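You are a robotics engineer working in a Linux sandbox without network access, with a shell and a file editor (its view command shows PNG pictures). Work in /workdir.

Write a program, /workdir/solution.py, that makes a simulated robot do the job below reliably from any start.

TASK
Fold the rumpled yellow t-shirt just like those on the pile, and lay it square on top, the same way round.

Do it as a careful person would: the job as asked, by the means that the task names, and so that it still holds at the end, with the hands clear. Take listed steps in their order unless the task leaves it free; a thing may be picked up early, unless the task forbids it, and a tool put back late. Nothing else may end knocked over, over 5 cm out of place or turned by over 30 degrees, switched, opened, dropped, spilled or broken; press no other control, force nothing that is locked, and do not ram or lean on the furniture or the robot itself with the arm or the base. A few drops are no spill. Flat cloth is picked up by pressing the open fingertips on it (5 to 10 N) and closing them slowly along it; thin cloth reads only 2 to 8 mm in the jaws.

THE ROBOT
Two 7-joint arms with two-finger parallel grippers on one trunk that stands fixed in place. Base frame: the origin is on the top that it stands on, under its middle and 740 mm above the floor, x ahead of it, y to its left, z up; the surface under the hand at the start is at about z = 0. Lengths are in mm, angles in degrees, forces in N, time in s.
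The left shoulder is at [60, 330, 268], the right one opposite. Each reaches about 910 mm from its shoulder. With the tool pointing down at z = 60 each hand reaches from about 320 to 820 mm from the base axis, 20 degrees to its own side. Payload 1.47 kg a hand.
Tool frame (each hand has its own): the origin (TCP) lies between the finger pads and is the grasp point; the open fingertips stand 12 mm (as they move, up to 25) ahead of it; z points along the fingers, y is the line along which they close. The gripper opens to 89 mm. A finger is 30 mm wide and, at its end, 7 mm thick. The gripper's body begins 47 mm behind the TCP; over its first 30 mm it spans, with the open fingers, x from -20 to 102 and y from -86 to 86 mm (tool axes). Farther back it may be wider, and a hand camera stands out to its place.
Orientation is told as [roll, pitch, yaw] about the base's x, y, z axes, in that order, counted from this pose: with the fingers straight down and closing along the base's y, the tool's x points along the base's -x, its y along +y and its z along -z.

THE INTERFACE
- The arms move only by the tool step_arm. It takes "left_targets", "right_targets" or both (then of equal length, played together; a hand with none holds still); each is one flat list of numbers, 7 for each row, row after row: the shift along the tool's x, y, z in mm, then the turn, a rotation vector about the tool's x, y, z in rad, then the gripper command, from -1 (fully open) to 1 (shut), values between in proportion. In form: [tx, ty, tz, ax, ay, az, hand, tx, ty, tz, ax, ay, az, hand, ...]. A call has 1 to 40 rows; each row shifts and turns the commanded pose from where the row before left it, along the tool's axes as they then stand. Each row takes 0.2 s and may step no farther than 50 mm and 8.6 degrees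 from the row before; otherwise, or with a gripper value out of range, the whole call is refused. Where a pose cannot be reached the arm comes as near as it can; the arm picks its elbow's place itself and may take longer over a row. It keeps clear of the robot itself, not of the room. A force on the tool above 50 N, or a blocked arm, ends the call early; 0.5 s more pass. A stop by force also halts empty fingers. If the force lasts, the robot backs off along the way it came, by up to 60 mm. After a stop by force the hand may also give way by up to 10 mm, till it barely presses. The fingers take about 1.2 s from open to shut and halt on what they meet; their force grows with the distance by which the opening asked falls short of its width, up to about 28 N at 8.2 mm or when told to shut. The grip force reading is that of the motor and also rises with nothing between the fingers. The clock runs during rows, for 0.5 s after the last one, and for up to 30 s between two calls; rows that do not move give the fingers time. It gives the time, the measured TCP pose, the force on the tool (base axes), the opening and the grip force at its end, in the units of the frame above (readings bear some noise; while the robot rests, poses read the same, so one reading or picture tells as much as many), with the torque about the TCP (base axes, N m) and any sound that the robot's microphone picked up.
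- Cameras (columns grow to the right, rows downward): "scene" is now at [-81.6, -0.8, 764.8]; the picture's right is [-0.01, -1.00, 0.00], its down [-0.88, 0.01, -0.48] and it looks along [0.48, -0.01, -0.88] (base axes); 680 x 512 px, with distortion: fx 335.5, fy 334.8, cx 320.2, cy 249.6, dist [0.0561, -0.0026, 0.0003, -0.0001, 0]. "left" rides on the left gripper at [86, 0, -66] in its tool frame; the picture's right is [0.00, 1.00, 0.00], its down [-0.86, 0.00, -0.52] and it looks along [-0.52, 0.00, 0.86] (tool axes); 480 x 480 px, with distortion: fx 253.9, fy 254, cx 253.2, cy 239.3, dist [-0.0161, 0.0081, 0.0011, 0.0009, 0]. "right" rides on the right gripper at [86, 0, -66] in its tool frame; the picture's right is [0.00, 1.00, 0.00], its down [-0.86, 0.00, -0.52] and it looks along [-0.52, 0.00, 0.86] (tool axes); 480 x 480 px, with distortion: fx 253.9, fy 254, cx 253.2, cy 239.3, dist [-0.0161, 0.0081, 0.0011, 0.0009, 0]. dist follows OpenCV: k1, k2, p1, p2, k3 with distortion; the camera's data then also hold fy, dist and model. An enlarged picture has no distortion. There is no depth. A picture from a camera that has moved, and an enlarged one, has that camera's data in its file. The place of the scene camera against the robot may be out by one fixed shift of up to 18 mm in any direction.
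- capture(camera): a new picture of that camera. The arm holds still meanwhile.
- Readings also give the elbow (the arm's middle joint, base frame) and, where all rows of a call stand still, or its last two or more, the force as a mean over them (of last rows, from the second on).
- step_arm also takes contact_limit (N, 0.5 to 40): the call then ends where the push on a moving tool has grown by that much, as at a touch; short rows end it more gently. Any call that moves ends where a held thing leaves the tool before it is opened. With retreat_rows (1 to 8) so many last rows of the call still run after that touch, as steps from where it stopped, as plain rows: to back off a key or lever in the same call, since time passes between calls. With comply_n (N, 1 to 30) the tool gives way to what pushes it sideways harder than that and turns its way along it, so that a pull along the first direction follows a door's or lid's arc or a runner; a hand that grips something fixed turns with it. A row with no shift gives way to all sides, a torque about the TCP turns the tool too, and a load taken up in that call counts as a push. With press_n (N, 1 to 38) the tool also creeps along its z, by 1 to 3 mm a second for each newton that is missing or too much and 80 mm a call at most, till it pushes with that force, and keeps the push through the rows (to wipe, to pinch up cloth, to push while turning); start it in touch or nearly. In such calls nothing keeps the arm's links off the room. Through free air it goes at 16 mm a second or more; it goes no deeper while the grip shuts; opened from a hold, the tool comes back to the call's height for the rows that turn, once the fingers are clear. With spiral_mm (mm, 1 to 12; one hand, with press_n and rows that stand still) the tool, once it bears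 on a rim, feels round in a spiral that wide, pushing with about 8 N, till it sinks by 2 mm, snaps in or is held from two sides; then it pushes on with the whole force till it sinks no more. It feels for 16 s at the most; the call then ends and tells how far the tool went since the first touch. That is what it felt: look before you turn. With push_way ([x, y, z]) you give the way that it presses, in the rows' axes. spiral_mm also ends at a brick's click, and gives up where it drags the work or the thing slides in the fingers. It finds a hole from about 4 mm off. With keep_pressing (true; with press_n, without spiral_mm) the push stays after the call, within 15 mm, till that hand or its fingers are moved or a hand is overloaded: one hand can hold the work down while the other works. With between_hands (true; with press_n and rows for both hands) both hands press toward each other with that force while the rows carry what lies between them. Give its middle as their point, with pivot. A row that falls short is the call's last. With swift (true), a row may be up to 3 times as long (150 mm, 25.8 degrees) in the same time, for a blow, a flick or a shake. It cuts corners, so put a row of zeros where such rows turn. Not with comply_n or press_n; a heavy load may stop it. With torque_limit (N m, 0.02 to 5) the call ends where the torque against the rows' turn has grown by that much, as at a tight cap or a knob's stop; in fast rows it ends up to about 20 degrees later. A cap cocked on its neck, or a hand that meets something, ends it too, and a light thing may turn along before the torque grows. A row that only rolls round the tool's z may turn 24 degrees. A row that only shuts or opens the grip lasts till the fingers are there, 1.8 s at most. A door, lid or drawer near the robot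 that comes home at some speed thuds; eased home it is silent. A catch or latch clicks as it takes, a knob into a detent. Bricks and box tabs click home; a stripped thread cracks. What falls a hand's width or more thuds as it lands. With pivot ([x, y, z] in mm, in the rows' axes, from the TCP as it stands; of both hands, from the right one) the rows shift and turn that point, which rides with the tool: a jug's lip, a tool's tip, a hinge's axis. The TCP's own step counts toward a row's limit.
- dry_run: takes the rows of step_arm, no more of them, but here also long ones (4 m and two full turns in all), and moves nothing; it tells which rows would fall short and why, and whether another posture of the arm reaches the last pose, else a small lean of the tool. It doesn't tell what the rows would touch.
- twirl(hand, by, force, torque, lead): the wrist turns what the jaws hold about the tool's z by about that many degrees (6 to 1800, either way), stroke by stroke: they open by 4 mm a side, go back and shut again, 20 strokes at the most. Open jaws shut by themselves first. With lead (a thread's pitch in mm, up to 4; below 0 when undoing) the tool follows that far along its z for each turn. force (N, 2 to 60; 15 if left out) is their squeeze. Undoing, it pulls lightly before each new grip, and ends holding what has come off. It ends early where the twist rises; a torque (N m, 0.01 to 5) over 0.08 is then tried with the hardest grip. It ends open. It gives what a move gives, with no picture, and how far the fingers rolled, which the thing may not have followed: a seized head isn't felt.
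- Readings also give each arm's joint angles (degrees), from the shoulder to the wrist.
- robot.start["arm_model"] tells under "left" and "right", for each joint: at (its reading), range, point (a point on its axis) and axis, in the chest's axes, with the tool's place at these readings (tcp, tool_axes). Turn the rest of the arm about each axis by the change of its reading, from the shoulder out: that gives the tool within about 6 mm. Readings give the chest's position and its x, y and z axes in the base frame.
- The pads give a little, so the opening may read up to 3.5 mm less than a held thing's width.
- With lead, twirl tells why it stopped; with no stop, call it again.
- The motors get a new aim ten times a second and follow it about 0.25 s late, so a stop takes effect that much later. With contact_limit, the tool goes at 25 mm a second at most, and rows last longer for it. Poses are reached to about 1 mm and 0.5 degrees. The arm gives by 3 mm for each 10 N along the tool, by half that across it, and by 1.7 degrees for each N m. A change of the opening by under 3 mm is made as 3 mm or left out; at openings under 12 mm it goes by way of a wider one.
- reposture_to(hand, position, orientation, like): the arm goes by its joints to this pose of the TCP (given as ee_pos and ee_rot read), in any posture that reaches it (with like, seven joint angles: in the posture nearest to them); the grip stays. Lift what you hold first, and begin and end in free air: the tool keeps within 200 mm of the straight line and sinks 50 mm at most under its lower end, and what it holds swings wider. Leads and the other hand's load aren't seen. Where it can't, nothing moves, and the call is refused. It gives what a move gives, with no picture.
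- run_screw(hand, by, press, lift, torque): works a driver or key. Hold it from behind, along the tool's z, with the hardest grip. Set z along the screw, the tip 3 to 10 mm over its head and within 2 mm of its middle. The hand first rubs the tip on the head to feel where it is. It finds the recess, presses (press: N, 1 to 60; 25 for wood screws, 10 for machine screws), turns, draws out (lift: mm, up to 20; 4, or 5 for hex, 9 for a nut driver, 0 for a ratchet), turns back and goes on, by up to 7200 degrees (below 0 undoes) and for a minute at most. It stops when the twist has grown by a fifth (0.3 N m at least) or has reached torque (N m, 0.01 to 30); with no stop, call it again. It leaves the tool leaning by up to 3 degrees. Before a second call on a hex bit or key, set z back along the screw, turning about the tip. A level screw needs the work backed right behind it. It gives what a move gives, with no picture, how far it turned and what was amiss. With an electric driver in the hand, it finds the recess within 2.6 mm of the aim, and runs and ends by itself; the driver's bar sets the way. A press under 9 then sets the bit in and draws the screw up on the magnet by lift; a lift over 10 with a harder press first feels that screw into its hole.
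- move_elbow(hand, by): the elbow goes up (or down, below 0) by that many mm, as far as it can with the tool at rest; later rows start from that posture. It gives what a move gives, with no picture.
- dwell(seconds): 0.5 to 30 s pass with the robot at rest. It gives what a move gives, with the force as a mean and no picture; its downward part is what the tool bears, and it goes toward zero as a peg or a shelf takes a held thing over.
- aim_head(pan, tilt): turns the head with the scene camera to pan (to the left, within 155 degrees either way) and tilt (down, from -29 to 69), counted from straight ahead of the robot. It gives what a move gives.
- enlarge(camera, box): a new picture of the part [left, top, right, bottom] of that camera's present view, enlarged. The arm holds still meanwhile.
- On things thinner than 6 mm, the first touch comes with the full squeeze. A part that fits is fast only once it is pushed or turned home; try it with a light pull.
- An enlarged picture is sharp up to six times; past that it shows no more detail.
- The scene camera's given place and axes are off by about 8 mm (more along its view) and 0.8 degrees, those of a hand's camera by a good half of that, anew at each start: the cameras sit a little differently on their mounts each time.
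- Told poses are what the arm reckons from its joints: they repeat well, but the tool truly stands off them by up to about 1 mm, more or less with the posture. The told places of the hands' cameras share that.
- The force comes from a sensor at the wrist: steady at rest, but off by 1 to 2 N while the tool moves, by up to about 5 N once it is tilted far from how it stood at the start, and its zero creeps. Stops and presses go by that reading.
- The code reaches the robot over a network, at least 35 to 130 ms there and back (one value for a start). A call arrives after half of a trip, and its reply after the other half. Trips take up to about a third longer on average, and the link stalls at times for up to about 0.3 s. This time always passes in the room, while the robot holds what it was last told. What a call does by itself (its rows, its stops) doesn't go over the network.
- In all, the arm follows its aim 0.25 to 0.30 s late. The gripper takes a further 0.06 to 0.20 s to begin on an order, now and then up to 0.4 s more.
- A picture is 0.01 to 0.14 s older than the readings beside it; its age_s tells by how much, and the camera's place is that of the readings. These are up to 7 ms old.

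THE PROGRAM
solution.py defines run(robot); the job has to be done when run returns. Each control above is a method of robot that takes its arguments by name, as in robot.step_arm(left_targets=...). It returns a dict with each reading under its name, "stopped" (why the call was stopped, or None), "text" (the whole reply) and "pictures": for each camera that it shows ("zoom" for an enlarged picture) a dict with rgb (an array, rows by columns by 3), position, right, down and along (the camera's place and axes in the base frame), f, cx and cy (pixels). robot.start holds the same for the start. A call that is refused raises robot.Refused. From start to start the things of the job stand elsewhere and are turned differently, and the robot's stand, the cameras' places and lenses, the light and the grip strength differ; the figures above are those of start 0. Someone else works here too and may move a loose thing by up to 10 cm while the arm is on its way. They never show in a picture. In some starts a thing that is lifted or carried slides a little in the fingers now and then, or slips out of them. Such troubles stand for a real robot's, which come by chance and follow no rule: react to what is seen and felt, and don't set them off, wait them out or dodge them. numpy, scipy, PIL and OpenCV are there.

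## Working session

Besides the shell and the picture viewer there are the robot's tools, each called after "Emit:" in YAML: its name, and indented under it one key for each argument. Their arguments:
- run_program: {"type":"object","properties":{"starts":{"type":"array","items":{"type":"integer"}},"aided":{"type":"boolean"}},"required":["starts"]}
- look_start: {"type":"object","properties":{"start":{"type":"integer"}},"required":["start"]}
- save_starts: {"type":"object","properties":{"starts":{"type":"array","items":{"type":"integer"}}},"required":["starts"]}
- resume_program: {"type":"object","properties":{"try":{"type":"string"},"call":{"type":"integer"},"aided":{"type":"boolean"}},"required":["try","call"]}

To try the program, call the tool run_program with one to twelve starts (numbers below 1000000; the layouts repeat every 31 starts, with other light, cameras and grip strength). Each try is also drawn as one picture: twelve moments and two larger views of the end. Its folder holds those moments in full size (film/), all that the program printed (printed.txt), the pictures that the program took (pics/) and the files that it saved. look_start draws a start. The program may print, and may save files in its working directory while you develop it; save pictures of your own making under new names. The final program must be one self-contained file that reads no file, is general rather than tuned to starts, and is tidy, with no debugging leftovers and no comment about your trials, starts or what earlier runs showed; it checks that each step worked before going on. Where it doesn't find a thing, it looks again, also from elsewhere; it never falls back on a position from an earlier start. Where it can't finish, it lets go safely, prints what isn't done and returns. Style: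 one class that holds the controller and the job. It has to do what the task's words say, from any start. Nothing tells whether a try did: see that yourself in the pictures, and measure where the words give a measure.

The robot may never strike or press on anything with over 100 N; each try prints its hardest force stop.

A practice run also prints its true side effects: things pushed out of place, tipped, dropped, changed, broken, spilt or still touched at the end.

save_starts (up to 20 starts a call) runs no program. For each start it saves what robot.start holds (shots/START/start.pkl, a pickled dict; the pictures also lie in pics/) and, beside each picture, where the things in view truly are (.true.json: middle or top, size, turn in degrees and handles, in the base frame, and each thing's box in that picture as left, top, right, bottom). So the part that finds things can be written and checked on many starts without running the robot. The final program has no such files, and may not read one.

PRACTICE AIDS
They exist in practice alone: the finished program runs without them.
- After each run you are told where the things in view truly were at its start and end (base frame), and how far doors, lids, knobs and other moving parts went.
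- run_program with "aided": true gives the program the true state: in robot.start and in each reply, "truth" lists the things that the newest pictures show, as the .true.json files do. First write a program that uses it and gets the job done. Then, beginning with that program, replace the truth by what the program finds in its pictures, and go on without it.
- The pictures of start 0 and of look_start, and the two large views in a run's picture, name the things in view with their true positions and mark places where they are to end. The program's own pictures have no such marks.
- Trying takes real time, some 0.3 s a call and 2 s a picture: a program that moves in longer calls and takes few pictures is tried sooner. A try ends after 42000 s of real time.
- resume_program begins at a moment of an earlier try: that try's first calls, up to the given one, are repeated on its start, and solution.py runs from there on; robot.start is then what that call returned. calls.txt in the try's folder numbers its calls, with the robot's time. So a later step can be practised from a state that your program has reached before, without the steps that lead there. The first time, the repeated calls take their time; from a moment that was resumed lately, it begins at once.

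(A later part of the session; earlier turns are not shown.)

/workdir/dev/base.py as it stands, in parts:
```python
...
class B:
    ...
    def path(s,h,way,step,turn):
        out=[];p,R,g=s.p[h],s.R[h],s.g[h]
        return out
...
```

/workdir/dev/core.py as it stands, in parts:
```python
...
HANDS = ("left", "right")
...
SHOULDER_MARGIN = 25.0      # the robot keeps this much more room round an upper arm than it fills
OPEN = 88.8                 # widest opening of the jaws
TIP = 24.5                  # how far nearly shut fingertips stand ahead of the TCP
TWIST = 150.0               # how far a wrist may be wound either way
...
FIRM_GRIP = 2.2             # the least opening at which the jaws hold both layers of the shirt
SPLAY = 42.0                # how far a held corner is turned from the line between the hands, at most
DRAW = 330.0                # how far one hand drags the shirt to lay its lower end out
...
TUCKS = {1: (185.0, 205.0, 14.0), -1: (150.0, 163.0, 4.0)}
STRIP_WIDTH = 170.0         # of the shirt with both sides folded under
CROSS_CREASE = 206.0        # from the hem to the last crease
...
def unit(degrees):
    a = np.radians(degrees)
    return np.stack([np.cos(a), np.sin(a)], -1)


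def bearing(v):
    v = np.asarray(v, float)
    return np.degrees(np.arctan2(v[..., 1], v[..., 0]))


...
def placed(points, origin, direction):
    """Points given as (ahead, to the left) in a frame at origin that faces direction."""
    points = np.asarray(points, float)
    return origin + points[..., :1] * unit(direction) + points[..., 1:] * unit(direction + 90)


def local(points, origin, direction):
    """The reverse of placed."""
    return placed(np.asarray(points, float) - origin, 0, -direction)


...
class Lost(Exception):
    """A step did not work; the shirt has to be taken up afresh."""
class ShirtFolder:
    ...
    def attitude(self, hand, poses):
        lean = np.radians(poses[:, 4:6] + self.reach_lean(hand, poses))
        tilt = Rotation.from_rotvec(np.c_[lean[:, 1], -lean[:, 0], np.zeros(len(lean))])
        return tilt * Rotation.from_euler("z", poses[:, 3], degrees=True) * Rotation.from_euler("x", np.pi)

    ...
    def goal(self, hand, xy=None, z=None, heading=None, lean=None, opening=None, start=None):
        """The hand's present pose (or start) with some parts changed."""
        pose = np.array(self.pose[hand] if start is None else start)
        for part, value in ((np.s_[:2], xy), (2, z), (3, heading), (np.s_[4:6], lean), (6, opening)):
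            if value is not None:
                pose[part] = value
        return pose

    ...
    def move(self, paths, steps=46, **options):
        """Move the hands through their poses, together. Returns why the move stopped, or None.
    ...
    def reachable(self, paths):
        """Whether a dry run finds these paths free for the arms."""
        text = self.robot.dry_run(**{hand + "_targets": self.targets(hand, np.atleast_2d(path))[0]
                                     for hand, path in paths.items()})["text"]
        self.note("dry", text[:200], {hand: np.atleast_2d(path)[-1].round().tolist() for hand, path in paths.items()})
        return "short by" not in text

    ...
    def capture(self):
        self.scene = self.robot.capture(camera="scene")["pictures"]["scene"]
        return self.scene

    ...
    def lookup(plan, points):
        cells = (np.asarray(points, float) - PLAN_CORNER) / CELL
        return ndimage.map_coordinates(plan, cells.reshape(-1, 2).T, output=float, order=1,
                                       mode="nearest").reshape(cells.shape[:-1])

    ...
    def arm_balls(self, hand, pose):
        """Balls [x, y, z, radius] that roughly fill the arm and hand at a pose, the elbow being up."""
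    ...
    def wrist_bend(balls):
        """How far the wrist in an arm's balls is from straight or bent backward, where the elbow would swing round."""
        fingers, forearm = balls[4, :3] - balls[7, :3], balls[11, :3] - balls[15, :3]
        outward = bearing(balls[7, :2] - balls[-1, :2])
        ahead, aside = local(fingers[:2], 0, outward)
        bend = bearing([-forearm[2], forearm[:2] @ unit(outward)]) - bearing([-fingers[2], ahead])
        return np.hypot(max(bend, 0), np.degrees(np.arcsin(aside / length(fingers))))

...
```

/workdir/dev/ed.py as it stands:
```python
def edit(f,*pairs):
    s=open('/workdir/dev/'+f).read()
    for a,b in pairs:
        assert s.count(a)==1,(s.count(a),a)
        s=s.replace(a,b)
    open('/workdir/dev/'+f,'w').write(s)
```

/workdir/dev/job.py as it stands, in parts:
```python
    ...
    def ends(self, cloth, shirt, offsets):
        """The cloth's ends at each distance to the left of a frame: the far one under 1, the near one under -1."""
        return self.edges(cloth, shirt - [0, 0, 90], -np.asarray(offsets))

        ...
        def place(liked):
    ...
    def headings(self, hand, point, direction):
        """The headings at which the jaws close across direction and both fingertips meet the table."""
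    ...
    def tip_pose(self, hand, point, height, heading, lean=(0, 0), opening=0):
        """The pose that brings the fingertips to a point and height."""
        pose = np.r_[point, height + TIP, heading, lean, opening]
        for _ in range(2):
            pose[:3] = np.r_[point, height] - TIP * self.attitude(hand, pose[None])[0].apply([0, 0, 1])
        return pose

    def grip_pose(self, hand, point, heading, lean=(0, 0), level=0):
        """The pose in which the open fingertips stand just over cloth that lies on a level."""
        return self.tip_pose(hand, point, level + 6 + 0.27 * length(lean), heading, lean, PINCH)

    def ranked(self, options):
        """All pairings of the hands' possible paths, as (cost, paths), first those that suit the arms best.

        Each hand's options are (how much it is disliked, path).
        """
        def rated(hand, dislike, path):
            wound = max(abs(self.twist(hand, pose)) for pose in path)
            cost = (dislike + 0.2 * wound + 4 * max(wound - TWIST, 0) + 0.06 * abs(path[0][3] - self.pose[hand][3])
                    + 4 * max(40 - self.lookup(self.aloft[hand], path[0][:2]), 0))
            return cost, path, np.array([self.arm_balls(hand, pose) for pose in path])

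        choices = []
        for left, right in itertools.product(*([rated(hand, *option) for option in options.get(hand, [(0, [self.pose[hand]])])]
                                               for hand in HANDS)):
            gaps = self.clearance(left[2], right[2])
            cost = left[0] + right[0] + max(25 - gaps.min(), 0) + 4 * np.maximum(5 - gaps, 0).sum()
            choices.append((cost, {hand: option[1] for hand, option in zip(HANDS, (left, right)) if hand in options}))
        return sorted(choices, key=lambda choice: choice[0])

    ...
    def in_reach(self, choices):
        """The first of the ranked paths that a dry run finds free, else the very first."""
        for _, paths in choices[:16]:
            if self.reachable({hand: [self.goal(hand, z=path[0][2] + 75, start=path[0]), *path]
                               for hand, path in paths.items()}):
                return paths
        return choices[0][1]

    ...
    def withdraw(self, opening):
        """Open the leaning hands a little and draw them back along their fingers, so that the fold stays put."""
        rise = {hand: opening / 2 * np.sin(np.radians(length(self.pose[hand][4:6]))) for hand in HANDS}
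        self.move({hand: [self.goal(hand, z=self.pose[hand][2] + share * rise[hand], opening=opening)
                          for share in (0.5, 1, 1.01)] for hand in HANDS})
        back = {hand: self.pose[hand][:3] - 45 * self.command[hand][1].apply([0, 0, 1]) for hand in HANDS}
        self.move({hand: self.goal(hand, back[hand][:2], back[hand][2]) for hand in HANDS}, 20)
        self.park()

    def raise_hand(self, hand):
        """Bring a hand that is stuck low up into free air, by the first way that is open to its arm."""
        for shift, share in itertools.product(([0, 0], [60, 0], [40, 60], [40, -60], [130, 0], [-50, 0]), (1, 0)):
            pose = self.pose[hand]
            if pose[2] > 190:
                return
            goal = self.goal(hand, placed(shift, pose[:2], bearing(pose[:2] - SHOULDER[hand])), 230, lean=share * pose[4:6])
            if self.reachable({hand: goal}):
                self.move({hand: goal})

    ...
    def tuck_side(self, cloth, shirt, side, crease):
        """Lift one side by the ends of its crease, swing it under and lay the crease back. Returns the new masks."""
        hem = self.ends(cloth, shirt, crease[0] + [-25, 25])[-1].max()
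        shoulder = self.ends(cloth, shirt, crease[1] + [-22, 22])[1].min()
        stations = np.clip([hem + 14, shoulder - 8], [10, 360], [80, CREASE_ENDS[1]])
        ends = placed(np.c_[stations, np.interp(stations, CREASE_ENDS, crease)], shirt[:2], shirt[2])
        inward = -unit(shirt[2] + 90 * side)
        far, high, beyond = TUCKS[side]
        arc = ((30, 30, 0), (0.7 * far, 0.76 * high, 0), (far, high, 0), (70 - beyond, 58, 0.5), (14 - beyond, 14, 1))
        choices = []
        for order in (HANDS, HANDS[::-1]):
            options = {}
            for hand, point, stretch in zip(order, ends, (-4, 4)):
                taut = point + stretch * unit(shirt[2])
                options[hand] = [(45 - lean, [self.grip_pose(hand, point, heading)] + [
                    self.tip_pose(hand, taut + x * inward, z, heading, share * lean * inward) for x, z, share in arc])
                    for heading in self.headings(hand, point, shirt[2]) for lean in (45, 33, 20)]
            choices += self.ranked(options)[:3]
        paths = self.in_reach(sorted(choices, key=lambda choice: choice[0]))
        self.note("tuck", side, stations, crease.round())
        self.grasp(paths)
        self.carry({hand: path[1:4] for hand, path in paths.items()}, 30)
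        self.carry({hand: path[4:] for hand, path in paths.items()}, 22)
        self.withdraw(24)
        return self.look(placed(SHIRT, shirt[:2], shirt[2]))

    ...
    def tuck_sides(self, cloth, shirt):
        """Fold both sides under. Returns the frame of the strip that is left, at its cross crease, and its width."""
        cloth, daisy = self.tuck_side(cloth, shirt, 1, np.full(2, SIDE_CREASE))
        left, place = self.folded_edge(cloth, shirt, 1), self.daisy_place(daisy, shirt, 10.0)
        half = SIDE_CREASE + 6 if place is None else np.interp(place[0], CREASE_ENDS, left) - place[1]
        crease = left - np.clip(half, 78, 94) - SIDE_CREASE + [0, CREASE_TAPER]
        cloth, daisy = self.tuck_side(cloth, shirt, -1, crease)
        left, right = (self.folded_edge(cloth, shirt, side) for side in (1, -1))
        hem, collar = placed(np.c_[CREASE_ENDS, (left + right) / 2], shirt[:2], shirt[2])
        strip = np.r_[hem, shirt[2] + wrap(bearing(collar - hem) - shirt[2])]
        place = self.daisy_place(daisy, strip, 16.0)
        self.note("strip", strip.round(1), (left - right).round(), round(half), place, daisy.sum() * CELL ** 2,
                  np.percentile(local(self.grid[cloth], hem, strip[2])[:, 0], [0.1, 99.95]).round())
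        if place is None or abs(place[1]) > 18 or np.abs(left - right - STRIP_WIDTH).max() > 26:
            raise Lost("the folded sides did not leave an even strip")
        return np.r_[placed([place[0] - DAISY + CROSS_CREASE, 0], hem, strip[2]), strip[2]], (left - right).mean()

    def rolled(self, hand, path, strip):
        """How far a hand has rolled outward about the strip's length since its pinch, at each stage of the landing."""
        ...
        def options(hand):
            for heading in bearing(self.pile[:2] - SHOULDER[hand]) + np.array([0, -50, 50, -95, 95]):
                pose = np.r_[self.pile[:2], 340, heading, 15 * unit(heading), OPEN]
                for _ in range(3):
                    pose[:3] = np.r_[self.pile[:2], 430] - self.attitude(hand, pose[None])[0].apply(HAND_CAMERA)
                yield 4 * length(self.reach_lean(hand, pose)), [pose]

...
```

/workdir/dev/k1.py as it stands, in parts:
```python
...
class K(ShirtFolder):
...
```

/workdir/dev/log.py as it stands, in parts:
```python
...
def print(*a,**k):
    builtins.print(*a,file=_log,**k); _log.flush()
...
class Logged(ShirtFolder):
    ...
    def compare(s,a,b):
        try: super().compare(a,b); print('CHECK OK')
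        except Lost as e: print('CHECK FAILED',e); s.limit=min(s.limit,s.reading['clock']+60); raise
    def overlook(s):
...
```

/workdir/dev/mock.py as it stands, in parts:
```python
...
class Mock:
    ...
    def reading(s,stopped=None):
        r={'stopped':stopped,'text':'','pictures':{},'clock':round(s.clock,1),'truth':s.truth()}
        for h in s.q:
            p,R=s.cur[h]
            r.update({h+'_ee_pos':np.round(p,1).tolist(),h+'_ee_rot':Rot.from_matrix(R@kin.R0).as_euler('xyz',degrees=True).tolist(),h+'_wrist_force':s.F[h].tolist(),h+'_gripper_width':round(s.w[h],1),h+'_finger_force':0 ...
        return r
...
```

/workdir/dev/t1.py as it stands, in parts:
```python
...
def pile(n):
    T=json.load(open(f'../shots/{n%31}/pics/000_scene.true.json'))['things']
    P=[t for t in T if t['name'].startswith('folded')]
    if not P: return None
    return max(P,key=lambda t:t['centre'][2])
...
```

```bash
cd /workdir/dev; cat > e11.py <<'E'
from ed import edit
edit('core.py',
("bearing([-fingers[2], ahead])\n","bearing([-fingers[2], ahead]) - FOREARM_CRANK\n"),
("OPEN = 88.8 ","FOREARM_CRANK = 12.7        # between the forearm's axis and the line from the elbow to the wrist\nOPEN = 88.8 "))
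edit('job.py',
('''            cost = (dislike + 0.2 * wound + 4 * max(wound - TWIST, 0) + 0.06 * abs(path[0][3] - self.pose[hand][3])
                    + 4 * max(40 - self.lookup(self.aloft[hand], path[0][:2]), 0))
            return cost, path, np.array([self.arm_balls(hand, pose) for pose in path])
''','''            balls = np.array([self.arm_balls(hand, pose) for pose in path])
            cost = (dislike + 0.2 * wound + 4 * max(wound - TWIST, 0) + 0.06 * abs(path[0][3] - self.pose[hand][3])
                    + 4 * max(40 - self.lookup(self.aloft[hand], path[0][:2]), 0)
                    + 2.5 * max(18 - min(map(self.wrist_bend, balls)), 0))
            return cost, path, balls
'''),
('''                options[hand] = [(45 - lean, [self.grip_pose(hand, point, heading)] + [
                    self.tip_pose(hand, taut + x * inward, z, heading, share * lean * inward) for x, z, share in arc])
                    for heading in self.headings(hand, point, shirt[2]) for lean in (45, 33, 20)]
''','''                options[hand] = [(45 - lean[0] + 0.4 * abs(lean[1]), [self.grip_pose(hand, point, heading)] + [
                    self.tip_pose(hand, taut + x * unit(inward), z, heading, share * placed(lean, 0, inward))
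                    for x, z, share in arc]) for heading in self.headings(hand, point, shirt[2]) for lean in TUCK_LEANS]
'''),
("        inward = -unit(shirt[2] + 90 * side)\n","        inward = shirt[2] - 90 * side\n"))
edit('core.py',("STRIP_WIDTH = 170.0","TUCK_LEANS = ((45, 0), (45, 20), (45, -20), (33, 0), (20, 0))       # at its end: inward, and along the crease\nSTRIP_WIDTH = 170.0"))
E
python3 e11.py; cat k1.py
```

```text
"""kinematic walk through every stage with ideal cloth"""
import sys,numpy as np,time,builtins
import kin,mock
from scipy.spatial.transform import Rotation as Rot
exec(open('/workdir/dev/core.py').read()+open('/workdir/dev/job.py').read())
class KM(mock.Mock):
    taut=500; stage=''; worst={}
    def step_arm(s,left_targets=None,right_targets=None,swift=False,contact_limit=None,press_n=None,**kw):
        A={h:np.array(v,float).reshape(-1,7) for h,v in(('left',left_targets),('right',right_targets)) if v is not None}
        k=3 if swift else 1
        assert len({len(a) for a in A.values()})==1
        for h,a in A.items():
            if not 1<=len(a)<=40 or np.linalg.norm(a[:,:3],axis=1).max()>50*k or np.degrees(np.linalg.norm(a[:,3:6],axis=1).max())>8.6*k or abs(a[:,6]).max()>1 or not np.isfinite(a).all(): raise mock.Refused('rows '+str(a))
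        stop=None; short=set()
        for i in range(len(a)):
            for h,a in A.items():
                p,R=s.cmd[h]; p,R=p+R@a[i,:3],R@Rot.from_rotvec(a[i,3:6]).as_matrix()
                if press_n and i==0: p=p-[0,0,5]
                s.cmd[h]=p,R
                q=s.q[h].copy(); q[2]*=.85; q,e,an=kin.ik(h,p,R,q,25); s.q[h]=q
                if e>3 or an>2:
                    if h not in short: s.issues.append((s.stage,'short',h[0],np.round(p).tolist(),round(e),round(an),np.round(q).astype(int).tolist()))
                    short.add(h); s.cur[h]=kin.fk(h,q)[:2]
                else: s.cur[h]=p,R
                s.w[h]=max((1-a[i,6])*44.4,4)
            s.clock+=.2
            if contact_limit and np.linalg.norm(s.cur['left'][0]-s.cur['right'][0])>s.taut: stop='taut'; break
        for h in short: s.cmd[h]=s.cur[h]
        s.clock+=.6
        return s.reading(stop)
    def dry_run(s,left_targets=None,right_targets=None):
        bad=False
        for h,v in(('left',left_targets),('right',right_targets)):
            if v is None: continue
            p,R=s.cmd[h]; q=s.q[h].copy()
            for a in np.array(v).reshape(-1,7):
                n=max(1,int(np.linalg.norm(a[:3])/60),int(np.linalg.norm(a[3:6])/.25)); p0,R0=p,R
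                for k in range(1,n+1):
                    p,R=p0+R0@a[:3]*k/n,R0@Rot.from_rotvec(a[3:6]*k/n).as_matrix()
                    q[2]*=.85; q,e,an=kin.ik(h,p,R,q,25)
                bad|=e>3 or an>2
        return {'text':'short by' if bad else 'ok'}
    def capture(s,camera):
        r=s.reading(); r['pictures']={camera:s.render(s.cam)}; return r
class K(ShirtFolder):
    def note(s,*w):
        if w[0]=='move' and s.pile is not None:
            n=len(next(iter(w[1].values())))
            g=min(s.clearance(*[s.arm_balls(h,w[1][h][i] if h in w[1] else s.pose[h])[None] for h in HANDS])[0] for i in range(n)) if 'contact_limit' not in w[2] else 99
            if g<-8: s.robot.issues.append((s.robot.stage,'gap',round(g),{h[0]:np.round(p[-1]).astype(int).tolist() for h,p in w[1].items()}))
        if w[0]=='rolled': s.info.append(w[2])
        if w[0]=='dry': s.costs.append((w[1],w[2][:2]))
    def see_hanging(s): return 450,False
    def look(s,a): return s.cloth,s.cloth
    def survey(s,h): s.overlook()
    def compare(s,a,b): pass
    def in_reach(s,ch):
        p=super().in_reach(ch)
        if s.robot.stage=='stack':
            for h,path in p.items():
                L=path[:,4:6]+s.reach_lean(h,path); s.info.append((h[0],'pinch',local(L[0],0,s.dirn).round().astype(int).tolist(),'land',local(L[-1],0,s.pile[2]).round().astype(int).tolist()))
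        return p
FULL=sys.argv[1][0]=='f'
if sys.argv[1][1:]: CROSS_GRIP=float(sys.argv[1][1:])
for k in map(int,sys.argv[2:]):
    m=KM(k); s=K(m); s.costs=[]; s.info=[]; s.prepare(); t=m.clock
    def st(n): m.stage=n
    try:
      if FULL:
        st('drape1'); s.take_corners({h:(np.array([380,120.*SIDE[h]+s.stage[1]*.5]),90*SIDE[h]) for h in HANDS}); m.taut=445; s.hold_up()
        f=s.place_to_drape(445,235,1); s.lay(f,1,265,305); s.release(['right'])
        st('B'); s.take_corners({'right':(placed([235,-95],f[:2],f[2]),f[2]-18)},23); s.info.append(('B',s.pose['right'].round().tolist(),round(s.splay))); m.taut=430; s.hold_up()
        st('drape2'); f=s.place_to_drape(430,270,-1); s.lay(f,-1,300,340); s.release(['left']); s.info.append(f.round().tolist())
        st('A'); s.take_corners({'left':(placed([255,100],f[:2],f[2]),f[2]+10)}); m.taut=300; s.hold_up(); s.info.append((round(s.splay),[round(s.pose[h][3]) for h in HANDS]))
        if s.way<0: st('swap'); f,b=s.place_to_swap(-s.way); s.cloth=s.fill(placed(SHIRT,f[:2],f[2])); s.swap_hands(-s.way)
        st('lay'); f=s.place_to_fold(*BY_HEM); s.cloth=s.fill(placed(SHIRT,f[:2],f[2])); s.lay_out(f,s.way,*BY_HEM)
        st('shoulders'); s.take_shoulders(s.cloth,f); m.taut=255; s.hold_up(); s.info.append(('sh',round(s.splay),f.round().tolist())); f=s.place_to_fold(*BY_SHOULDERS); s.cloth=s.fill(placed(SHIRT,f[:2],f[2])); st('shlay'); s.lay_out(f,s.way,*BY_SHOULDERS)
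      else: f=s.place_to_fold(*BY_HEM)
      sh=SHIRT.copy(); sh[:,0]=sh[:,0].clip(10,500); s.cloth=s.fill(placed(sh,f[:2],f[2]))
      c0=time.process_time()
      st('side1'); s.tuck_side(s.cloth,f,1,np.array([85.,85])); st('side2'); s.tuck_side(s.cloth,f,-1,np.array([-85.,-81]))
      s.dirn=f[2]; c1=time.process_time()
      st('stack'); s.stack(np.r_[placed([CROSS_CREASE,0],f[:2],f[2]),f[2]],170)
      st('off'); s.locate_pile=lambda:0; s.take_off_pile()
    except Lost as e: m.issues.append((m.stage,'LOST',str(e)))
    print('==',k,'way',s.way,'t',round(t),round(m.clock),f.round(),s.pile.round(),s.costs)
    print('    ',s.info)
    for i in m.issues: print('    ',*i)
    sys.stdout.flush()
```

```bash
cd /workdir/dev; python3 - <<'E'
s=open('k1.py').read()
s=s.replace("if w[0]=='dry': s.costs.append((w[1],w[2][:2]))","if w[0]=='dry': s.costs.append(w[1][:1])")
s=s.replace("        if s.robot.stage=='stack':\n","        B={h:round(min(ShirtFolder.wrist_bend(s.arm_balls(h,x)) for x in path)) for h,path in p.items()}\n        if s.robot.stage!='stack': s.info.append([local(path[-1][4:6],0,s.f[2]).round().astype(int).tolist()+[B[h]] for h,path in p.items()])\n        else: s.info.append(list(B.values()))\n        if s.robot.stage=='stack':\n")
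s=s.replace("      c0=time.process_time()\n","      c0=time.process_time(); s.f=f\n")
s=s.replace("FULL=sys","import os\nif os.environ.get('NOP'): K.wrist_bend=staticmethod(lambda b:90)\nFULL=sys")
s=s.replace("if w[0]=='rolled': s.info.append(w[2])","if w[0]=='rolled': s.info.append([int(v.min()) for v in w[2].values()])")
s=s.replace("'pinch',","").replace("'land',","").replace("f.round(),s.pile.round(),s.costs)\n    print('    ',s.info)","''.join(s.costs),str(s.info).replace(' ','').replace(\"'\",''))")
s=s.replace(",'t',round(t),round(m.clock)","")
open('k1.py','w').write(s)
E
L="0 1 4 6 8 10 14 19 21 27 29 12"; (NOP=1 python3 k1.py s $L > /tmp/n.txt 2>&1 & python3 k1.py s $L > /tmp/p.txt 2>&1; wait); cut -c1-220 /tmp/n.txt; echo; cut -c1-220 /tmp/p.txt
```

```text
== 0 way 1 ooo [[[0,-45,23],[0,-45,61]],[[0,45,24],[0,45,38]],[7,26],(l,[0,-28],[35,-39]),(r,[0,2],[-38,-4]),[11,-6]]
== 1 way 1 ooo [[[0,-45,30],[0,-20,29]],[[0,45,43],[0,45,21]],[5,25],(l,[0,-44],[5,-55]),(r,[0,12],[35,23]),[11,8]]
== 4 way 1 ooso [[[0,-45,24],[0,-45,57]],[[0,45,23],[0,45,38]],[14,19],(l,[0,-36],[5,-47]),(r,[0,12],[-36,16]),[11,4]]
== 6 way 1 ooo [[[0,-45,27],[-20,-45,25]],[[0,45,50],[0,45,22]],[12,34],(l,[0,-28],[35,-39]),(r,[0,20],[35,31]),[11,11]]
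== 8 way -1 ooo [[[0,-45,57],[0,-45,16]],[[0,45,15],[0,45,57]],[22,35],(l,[0,12],[35,23]),(r,[0,-44],[-10,-55]),[11,11]]
== 10 way -1 ooo [[[0,-20,32],[0,-45,29]],[[0,45,26],[0,45,43]],[40,8],(l,[0,12],[-19,7]),(r,[0,-44],[35,-55]),[-5,11]]
     stack gap -14 {'l': [677, 244, 259, 6, -23, -2, 0], 'r': [553, 230, 249, 6, 55, 5, 0]}
== 14 way 1 ooo [[[0,-45,13],[0,-45,58]],[[0,45,26],[20,45,36]],[0,32],(l,[0,-20],[35,-31]),(r,[0,28],[1,39]),[11,11]]
     side1 gap -9 {'l': [206, -48, 230, 24, 0, 0, 0], 'r': [550, 106, 230, 24, 0, 0, 0]}
== 19 way 1 ooo [[[0,-45,33],[0,-45,61]],[[-20,45,27],[0,45,23]],[2,23],(l,[0,-36],[35,-47]),(r,[0,2],[-32,3]),[11,1]]
     stack short l [191.0, -84.0, 116.0] 11 0 [174, 36, -90, 156, 164, 34, 14]
     stack short l [200.0, -82.0, 155.0] 27 2 [174, 74, -92, 160, 142, 55, 60]
== 21 way 1 ooo [[[0,-45,14],[0,-45,63]],[[0,45,47],[0,45,17]],[10,27],(l,[0,-12],[35,-23]),(r,[0,28],[3,39]),[11,11]]
== 27 way 1 ooo [[[0,-45,32],[0,-45,38]],[[0,45,22],[0,45,43]],[0,25],(l,[0,-28],[35,-39]),(r,[0,12],[5,23]),[11,11]]
== 29 way 1 ooo [[[0,-45,27],[0,-45,43]],[[-20,45,25],[0,45,31]],[11,15],(l,[0,-28],[35,-39]),(r,[0,12],[5,23]),[11,11]]
     stack short l [275.0, -84.0, 229.0] 18 2 [174, 21, -105, 131, 165, -6, -1]
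== 12 way 1 ooo [[[0,-45,19],[0,-45,61]],[[0,45,52],[0,45,13]],[21,32],(l,[0,-12],[-25,-23]),(r,[0,36],[-10,47]),[11,11]]

== 0 way 1 ooo [[[0,-45,23],[0,-45,61]],[[0,45,24],[0,45,38]],[20,26],(l,[0,-28],[20,-39]),(r,[0,2],[-38,-4]),[11,-6]]
== 1 way 1 ooo [[[0,-45,30],[0,-20,29]],[[0,45,43],[0,45,21]],[22,25],(l,[0,-28],[20,-39]),(r,[0,12],[35,23]),[11,8]]
     stack gap -41 {'l': [388, -337, 136, -22, 44, 4, 30], 'r': [540, -417, 137, -22, -8, 41, 30]}
     stack gap -21 {'l': [370, 340, 330, 0, 0, 0, 50], 'r': [370, -340, 330, 0, 0, 0, 50]}
== 4 way 1 ooso [[[0,-45,24],[0,-45,57]],[[0,45,23],[0,45,38]],[38,19],(l,[0,-44],[-10,-55]),(r,[0,12],[-36,16]),[11,4]]
== 6 way 1 ooo [[[0,-45,27],[-20,-45,25]],[[0,45,50],[0,45,22]],[12,34],(l,[0,-28],[35,-39]),(r,[0,20],[35,31]),[11,11]]
== 8 way -1 ooo [[[0,-45,57],[0,-45,16]],[[0,45,15],[0,45,57]],[22,35],(l,[0,12],[35,23]),(r,[0,-44],[-10,-55]),[11,11]]
== 10 way -1 ooo [[[0,-20,32],[0,-45,29]],[[0,45,26],[0,45,43]],[40,8],(l,[0,12],[-19,7]),(r,[0,-44],[35,-55]),[-5,11]]
     stack gap -14 {'l': [677, 244, 259, 6, -23, -2, 0], 'r': [553, 230, 249, 6, 55, 5, 0]}
== 14 way 1 ooo [[[20,-45,22],[0,-45,58]],[[0,45,26],[20,45,36]],[11,32],(l,[0,-12],[35,-23]),(r,[0,28],[1,39]),[11,11]]
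     side1 gap -9 {'l': [206, -48, 230, 24, 0, 0, 0], 'r': [550, 106, 230, 24, 0, 0, 0]}
== 19 way 1 ooo [[[0,-45,33],[0,-45,61]],[[-20,45,27],[0,45,23]],[17,23],(l,[0,-36],[20,-47]),(r,[0,2],[-32,3]),[11,1]]
== 21 way 1 ooo [[[0,-45,14],[0,-45,63]],[[0,45,47],[0,45,17]],[21,24],(l,[0,-28],[5,-39]),(r,[0,20],[4,31]),[11,11]]
== 27 way 1 ooo [[[0,-45,32],[0,-45,38]],[[0,45,22],[0,45,43]],[26,25],(l,[0,-36],[20,-47]),(r,[0,12],[5,23]),[11,11]]
== 29 way 1 ooo [[[0,-45,27],[0,-45,43]],[[-20,45,25],[0,45,31]],[28,15],(l,[0,-36],[5,-47]),(r,[0,12],[5,23]),[11,11]]
== 12 way 1 ooo [[[0,-45,19],[0,-45,61]],[[0,45,28],[0,45,42]],[21,32],(l,[0,-12],[-25,-23]),(r,[0,36],[-10,47]),[11,11]]
     side2 gap -13 {'l': [216, -88, 72, 0, 0, 45, 24], 'r': [592, -84, 72, 0, 0, 45, 24]}
```

```bash
cd /workdir/dev; cat > e12.py <<'E'
from ed import edit
edit('job.py',
('''        """The first of the ranked paths that a dry run finds free, else the very first."""
        for _, paths in choices[:16]:
            if self.reachable({hand: [self.goal(hand, z=path[0][2] + 75, start=path[0]), *path]
                               for hand, path in paths.items()}):
''','''        """The first of the ranked paths that a dry run finds free, if possible with room to draw back from it."""
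        for back, (_, paths) in itertools.product((DRAW_BACK, 0), choices[:14]):
            if self.reachable({hand: [self.goal(hand, z=path[0][2] + 75, start=path[0]), *path,
                                      self.backed(hand, path[-1], back)] for hand, path in paths.items()}):
'''),
('''    def ranked(self, options):''','''    def backed(self, hand, pose, by):
        """A pose with the hand drawn back along its fingers."""
        position = pose[:3] - by * self.attitude(hand, pose[None])[0].apply([0, 0, 1])
        return np.r_[position, pose[3:]]

    def ranked(self, options):'''),
('''        back = {hand: self.pose[hand][:3] - 45 * self.command[hand][1].apply([0, 0, 1]) for hand in HANDS}
        self.move({hand: self.goal(hand, back[hand][:2], back[hand][2]) for hand in HANDS}, 20)
''','''        self.move({hand: self.backed(hand, self.pose[hand], DRAW_BACK) for hand in HANDS}, 20)
'''),
("([0, 0], [60, 0], [40, 60], [40, -60], [130, 0], [-50, 0]), (1, 0))","([0, 0], [60, 0], [40, 60], [40, -60]), (1, 0))"),
('''            raise Lost("the folded sides did not leave an even strip")
''','''            raise Lost("the folded sides did not leave an even strip")
        if self.ends(cloth, strip, np.arange(-70, 71, 5))[1].max() < place[0] + 122:
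            raise Lost("the collar is turned over")
'''))
edit('core.py',("SPLAY = 42.0 ","DRAW_BACK = 45.0            # how far the fingers are drawn out of a fold\nSPLAY = 42.0 "))
edit('log.py',("; s.limit=min(s.limit,s.reading['clock']+60); raise","; raise"))
E
python3 e12.py; cat > exp.py <<'E'


class Exp(Logged):
    limit=560
    def set_posture(s,hand):
        z=s.pose[hand][2] if hand in s.pose else None
        super().set_posture(hand); print('reposture',hand,z,s.reading['stopped'],s.reading['clock'])
    def overlook(s):
        p=ShirtFolder.overlook(s)
        if s.over_pile: print('truth',[t for t in s.robot.capture(camera='scene').get('truth',[]) if t['name']=='daisy t-shirt'])
        return p


def run(robot):
    import traceback
    try: Exp(robot).run()
    except Timeout: print('TIMEOUT')
    except Exception: print(traceback.format_exc())
E
cat core.py job.py log.py exp.py > ../solution.py; L1="0 1 2 3 4 5 6 7 8 9 10 11 12 13 14 15"; L2="16 17 18 19 20 21 22 23 24 25 26 27 28 29 30"; (python3 k1.py s $L1 > /tmp/n.txt 2>&1 & python3 k1.py s $L2 > /tmp/p.txt 2>&1; wait); cat /tmp/n.txt /tmp/p.txt | cut -c1-180; python3 m2.py 2 f | tail -22 | cut -c1-150
```

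```text
== 0 way 1 ooo [[[0,-45,23],[0,-45,61]],[[0,45,24],[0,45,38]],[20,26],(l,[0,-28],[20,-39]),(r,[0,2],[-38,-4]),[11,-6]]
== 1 way 1 ooo [[[0,-45,30],[0,-20,29]],[[0,45,43],[0,45,21]],[22,25],(l,[0,-28],[20,-39]),(r,[0,12],[35,23]),[11,8]]
     stack gap -41 {'l': [388, -337, 136, -22, 44, 4, 30], 'r': [540, -417, 137, -22, -8, 41, 30]}
     stack gap -21 {'l': [370, 340, 330, 0, 0, 0, 50], 'r': [370, -340, 330, 0, 0, 0, 50]}
== 2 way 1 ooo [[[0,-45,23],[0,-45,61]],[[0,45,25],[0,45,42]],[22,24],(l,[0,-12],[5,-23]),(r,[0,28],[20,39]),[11,11]]
== 3 way 1 ooo [[[0,-45,16],[0,-45,56]],[[0,45,56],[0,45,15]],[21,34],(l,[0,-12],[-25,-23]),(r,[0,36],[20,47]),[11,11]]
== 4 way 1 ooso [[[0,-45,24],[0,-45,57]],[[0,45,23],[0,45,38]],[38,19],(l,[0,-44],[-10,-55]),(r,[0,12],[-36,16]),[11,4]]
== 5 way 1 ooo [[[0,-45,17],[0,-45,58]],[[0,45,55],[0,45,14]],[29,21],(l,[0,-44],[20,-55]),(r,[0,12],[-25,23]),[11,11]]
== 6 way 1 ooo [[[0,-45,27],[-20,-45,25]],[[0,45,50],[0,45,22]],[12,34],(l,[0,-28],[35,-39]),(r,[0,20],[35,31]),[11,11]]
== 7 way 1 ooo [[[0,-45,22],[0,-45,60]],[[0,45,25],[0,45,39]],[20,21],(l,[0,-36],[20,-47]),(r,[0,12],[-25,23]),[11,11]]
== 8 way -1 ooo [[[0,-45,57],[0,-45,16]],[[0,45,15],[0,45,57]],[22,35],(l,[0,12],[35,23]),(r,[0,-44],[-10,-55]),[11,11]]
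== 9 way 1 ooo [[[0,-45,17],[0,-45,60]],[[0,45,57],[0,45,15]],[22,26],(l,[0,-12],[5,-23]),(r,[0,28],[35,39]),[11,11]]
== 10 way -1 ooo [[[0,-20,32],[0,-45,29]],[[0,45,26],[0,45,43]],[40,8],(l,[0,12],[-19,7]),(r,[0,-44],[35,-55]),[-5,11]]
     stack gap -14 {'l': [677, 244, 259, 6, -23, -2, 0], 'r': [553, 230, 249, 6, 55, 5, 0]}
== 11 way -1 ooo [[[0,-45,57],[0,-45,16]],[[0,45,15],[0,45,57]],[22,42],(l,[0,12],[35,23]),(r,[0,-44],[-10,-55]),[11,11]]
== 12 way 1 ooo [[[0,-45,19],[0,-45,61]],[[0,45,28],[0,45,42]],[21,32],(l,[0,-12],[-25,-23]),(r,[0,36],[-10,47]),[11,11]]
     side2 gap -13 {'l': [216, -88, 72, 0, 0, 45, 24], 'r': [592, -84, 72, 0, 0, 45, 24]}
== 13 way 1 ooo [[[0,-45,16],[0,-45,56]],[[0,45,56],[0,45,15]],[34,21],(l,[0,-44],[5,-55]),(r,[0,12],[-11,23]),[11,11]]
== 14 way 1 ooo [[[20,-45,22],[0,-45,58]],[[0,45,26],[20,45,36]],[11,32],(l,[0,-12],[35,-23]),(r,[0,28],[1,39]),[11,11]]
     side1 gap -9 {'l': [206, -48, 230, 24, 0, 0, 0], 'r': [550, 106, 230, 24, 0, 0, 0]}
== 15 way -1 ooso [[[0,-45,54],[20,-45,22]],[[20,45,22],[0,45,54]],[20,31],(l,[0,12],[35,23]),(r,[0,-44],[5,-55]),[11,11]]
== 16 way 1 ooo [[[-20,-45,22],[0,-45,55]],[[0,45,54],[-20,45,22]],[26,20],(l,[0,-36],[-10,-47]),(r,[0,12],[34,24]),[11,11]]
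== 17 way -1 ooo [[[0,-45,57],[0,-45,16]],[[0,45,15],[0,45,57]],[22,22],(l,[0,12],[35,23]),(r,[0,-12],[35,-23]),[11,11]]
     stack gap -12 {'l': [410, 54, 33, 90, 0, -12, 50], 'r': [410, -54, 33, 90, 0, 12, 50]}
     stack gap -12 {'l': [410, 54, 33, 90, 0, -12, 0], 'r': [410, -54, 33, 90, 0, 12, 0]}
== 18 way 1 ooo [[[-20,-45,22],[0,-45,53]],[[0,45,50],[-20,45,22]],[19,24],(l,[0,-12],[-25,-23]),(r,[0,28],[35,39]),[11,11]]
== 19 way 1 ooo [[[0,-45,33],[0,-45,61]],[[-20,45,27],[0,45,23]],[17,23],(l,[0,-36],[20,-47]),(r,[0,2],[-32,3]),[11,1]]
== 20 way 1 ooo [[[0,-45,16],[0,-45,56]],[[0,45,56],[0,45,15]],[34,21],(l,[0,-44],[20,-55]),(r,[0,12],[1,22]),[11,10]]
== 21 way 1 ooo [[[0,-45,14],[0,-45,63]],[[0,45,47],[0,45,17]],[21,24],(l,[0,-28],[5,-39]),(r,[0,20],[4,31]),[11,11]]
== 22 way 1 ooo [[[-20,-45,22],[0,-45,55]],[[0,45,54],[0,45,14]],[20,26],(l,[0,-12],[-25,-23]),(r,[0,28],[35,40]),[11,11]]
     stack gap -11 {'l': [184, -302, 104, -72, -17, -30, 30], 'r': [200, -428, 102, -72, 21, 48, 30]}
== 23 way -1 ooo [[[0,-45,54],[0,-45,22]],[[0,45,29],[20,45,22]],[17,22],(l,[0,44],[35,55]),(r,[0,-20],[35,-31]),[11,11]]
== 24 way 1 ooo [[[0,-45,16],[0,-45,56]],[[0,45,56],[0,45,15]],[30,21],(l,[0,-44],[5,-55]),(r,[0,12],[5,23]),[11,11]]
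== 25 way 1 ooo [[[0,-45,43],[-20,-45,37]],[[0,45,26],[0,45,45]],[19,25],(l,[0,-12],[20,-23]),(r,[0,28],[5,39]),[11,11]]
     stack gap -10 {'l': [200, -201, 143, -77, 25, -18, 30], 'r': [256, -365, 138, -77, -4, 39, 30]}
== 26 way 1 ooo [[[-20,-45,22],[0,-45,50]],[[-20,45,29],[0,45,37]],[23,19],(l,[0,-28],[-25,-39]),(r,[0,20],[35,31]),[11,11]]
== 27 way 1 ooo [[[0,-45,32],[0,-45,38]],[[0,45,22],[0,45,43]],[26,25],(l,[0,-36],[20,-47]),(r,[0,12],[5,23]),[11,11]]
== 28 way 1 ooo [[[0,-45,40],[-20,-45,31]],[[0,45,54],[0,45,20]],[20,30],(l,[0,-12],[20,-23]),(r,[0,28],[35,39]),[11,11]]
== 29 way 1 ooo [[[0,-45,27],[0,-45,43]],[[-20,45,25],[0,45,31]],[28,15],(l,[0,-36],[5,-47]),(r,[0,12],[5,23]),[11,11]]
== 30 way 1 ooo [[[0,-45,18],[0,-45,61]],[[-20,45,29],[0,45,43]],[22,26],(l,[0,-12],[5,-23]),(r,[0,28],[35,39]),[11,11]]
[186.45937112   5.49454551  -1.5       ] 0.7590905675828399 8340
lost a pinch caught nothing
step 0.9
lost a pinch caught nothing
step 0.2
step 0.0
lost a pinch caught nothing
step 0.2
(array([383.92373129,   0.48419515,  -1.51053231]), np.float64(177.06375000000003))
step 0.0
lost the shirt's front does not lie smooth on top
step 3.4
step 0.0
step 1.4
step 0.0
step 0.4
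step 0.1
110.20000000000051 0
```

```bash
cd /workdir/dev; cat /tmp/n.txt /tmp/p.txt | grep "^==" | sed 's/ way.*\]\],\[\([0-9,]*\)\],(/ \1 (/' > /tmp/with.txt; L1="0 1 2 3 4 5 6 7 8 9 10 11 12 13 14 15"; L2="16 17 18 19 20 21 22 23 24 25 26 27 28 29 30"; (NOP=1 python3 k1.py s $L1 > /tmp/n0.txt 2>&1 & NOP=1 python3 k1.py s $L2 > /tmp/p0.txt 2>&1; wait); cat /tmp/n0.txt /tmp/p0.txt | grep "^==" | sed 's/ way.*\]\],\[\([0-9,]*\)\],(/ \1 (/' > /tmp/without.txt; paste /tmp/without.txt /tmp/with.txt | awk -F'\t' '$1!=$2{print $1 "  ->" substr($2,6)}'; head -c 300 ../solution.py; tail -22 ../solution.py
```

```text
== 0 7,26 (l,[0,-28],[35,-39]),(r,[0,2],[-38,-4]),[11,-6]]  ->20,26 (l,[0,-28],[20,-39]),(r,[0,2],[-38,-4]),[11,-6]]
== 1 5,25 (l,[0,-44],[5,-55]),(r,[0,12],[35,23]),[11,8]]  ->22,25 (l,[0,-28],[20,-39]),(r,[0,12],[35,23]),[11,8]]
== 4 14,19 (l,[0,-36],[5,-47]),(r,[0,12],[-36,16]),[11,4]]  ->38,19 (l,[0,-44],[-10,-55]),(r,[0,12],[-36,16]),[11,4]]
== 5 8,21 (l,[0,-36],[35,-47]),(r,[0,12],[-25,23]),[11,11]]  ->29,21 (l,[0,-44],[20,-55]),(r,[0,12],[-25,23]),[11,11]]
== 7 9,21 (l,[0,-20],[35,-31]),(r,[0,12],[-25,23]),[11,11]]  ->20,21 (l,[0,-36],[20,-47]),(r,[0,12],[-25,23]),[11,11]]
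== 14 0,32 (l,[0,-20],[35,-31]),(r,[0,28],[1,39]),[11,11]]  -> 11,32 (l,[0,-12],[35,-23]),(r,[0,28],[1,39]),[11,11]]
== 17 28,4 (l,[0,2],[35,13]),(r,[0,-44],[35,-55]),[11,11]]  -> 22,22 (l,[0,12],[35,23]),(r,[0,-12],[35,-23]),[11,11]]
== 20 14,21 (l,[0,-36],[35,-47]),(r,[0,12],[1,22]),[11,10]]  -> 34,21 (l,[0,-44],[20,-55]),(r,[0,12],[1,22]),[11,10]]
== 21 10,27 (l,[0,-12],[35,-23]),(r,[0,28],[3,39]),[11,11]]  -> 21,24 (l,[0,-28],[5,-39]),(r,[0,20],[4,31]),[11,11]]
== 23 13,1 (l,[0,36],[35,47]),(r,[0,-36],[35,-47]),[11,11]]  -> 17,22 (l,[0,44],[35,55]),(r,[0,-20],[35,-31]),[11,11]]
== 24 14,21 (l,[0,-44],[20,-55]),(r,[0,12],[5,23]),[11,11]]  -> 30,21 (l,[0,-44],[5,-55]),(r,[0,12],[5,23]),[11,11]]
== 27 0,25 (l,[0,-28],[35,-39]),(r,[0,12],[5,23]),[11,11]]  -> 26,25 (l,[0,-36],[20,-47]),(r,[0,12],[5,23]),[11,11]]
== 28 11,26 (l,[0,-28],[35,-39]),(r,[0,20],[35,31]),[11,11]]  -> 20,30 (l,[0,-12],[20,-23]),(r,[0,28],[35,39]),[11,11]]
== 29 11,15 (l,[0,-28],[35,-39]),(r,[0,12],[5,23]),[11,11]]  -> 28,15 (l,[0,-36],[5,-47]),(r,[0,12],[5,23]),[11,11]]
"""Spread out a rumpled t-shirt, fold it like those on the pile and lay it on top."""
import itertools

import cv2
import numpy as np
from scipy import ndimage, optimize
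from scipy.spatial.transform import Rotation

HANDS = ("left", "right")
OTHER = {"left": "right", "right": "left"}
SIDE = {"left":            print('truth',[t for t in r.get('truth',[]) if t['name']=='daisy t-shirt'])
        return super().move(paths,*a,**k)
    def dump(s,name,**k):
        pickle.dump(dict(k,err=s.camera_error,wood=s.wood,pile=s.pile,pose=dict(s.pose),reading={a:b for a,b in s.reading.items() if a!='pictures'},scene={a:(b if a!='rgb' else b[:,:,:1]*0) for a,b in s.scene.items()},table=s.table.astype('f2')),open(name+'.pkl','wb'))


class Exp(Logged):
    limit=560
    def set_posture(s,hand):
        z=s.pose[hand][2] if hand in s.pose else None
        super().set_posture(hand); print('reposture',hand,z,s.reading['stopped'],s.reading['clock'])
    def overlook(s):
        p=ShirtFolder.overlook(s)
        if s.over_pile: print('truth',[t for t in s.robot.capture(camera='scene').get('truth',[]) if t['name']=='daisy t-shirt'])
        return p


def run(robot):
    import traceback
    try: Exp(robot).run()
    except Timeout: print('TIMEOUT')
    except Exception: print(traceback.format_exc())
```

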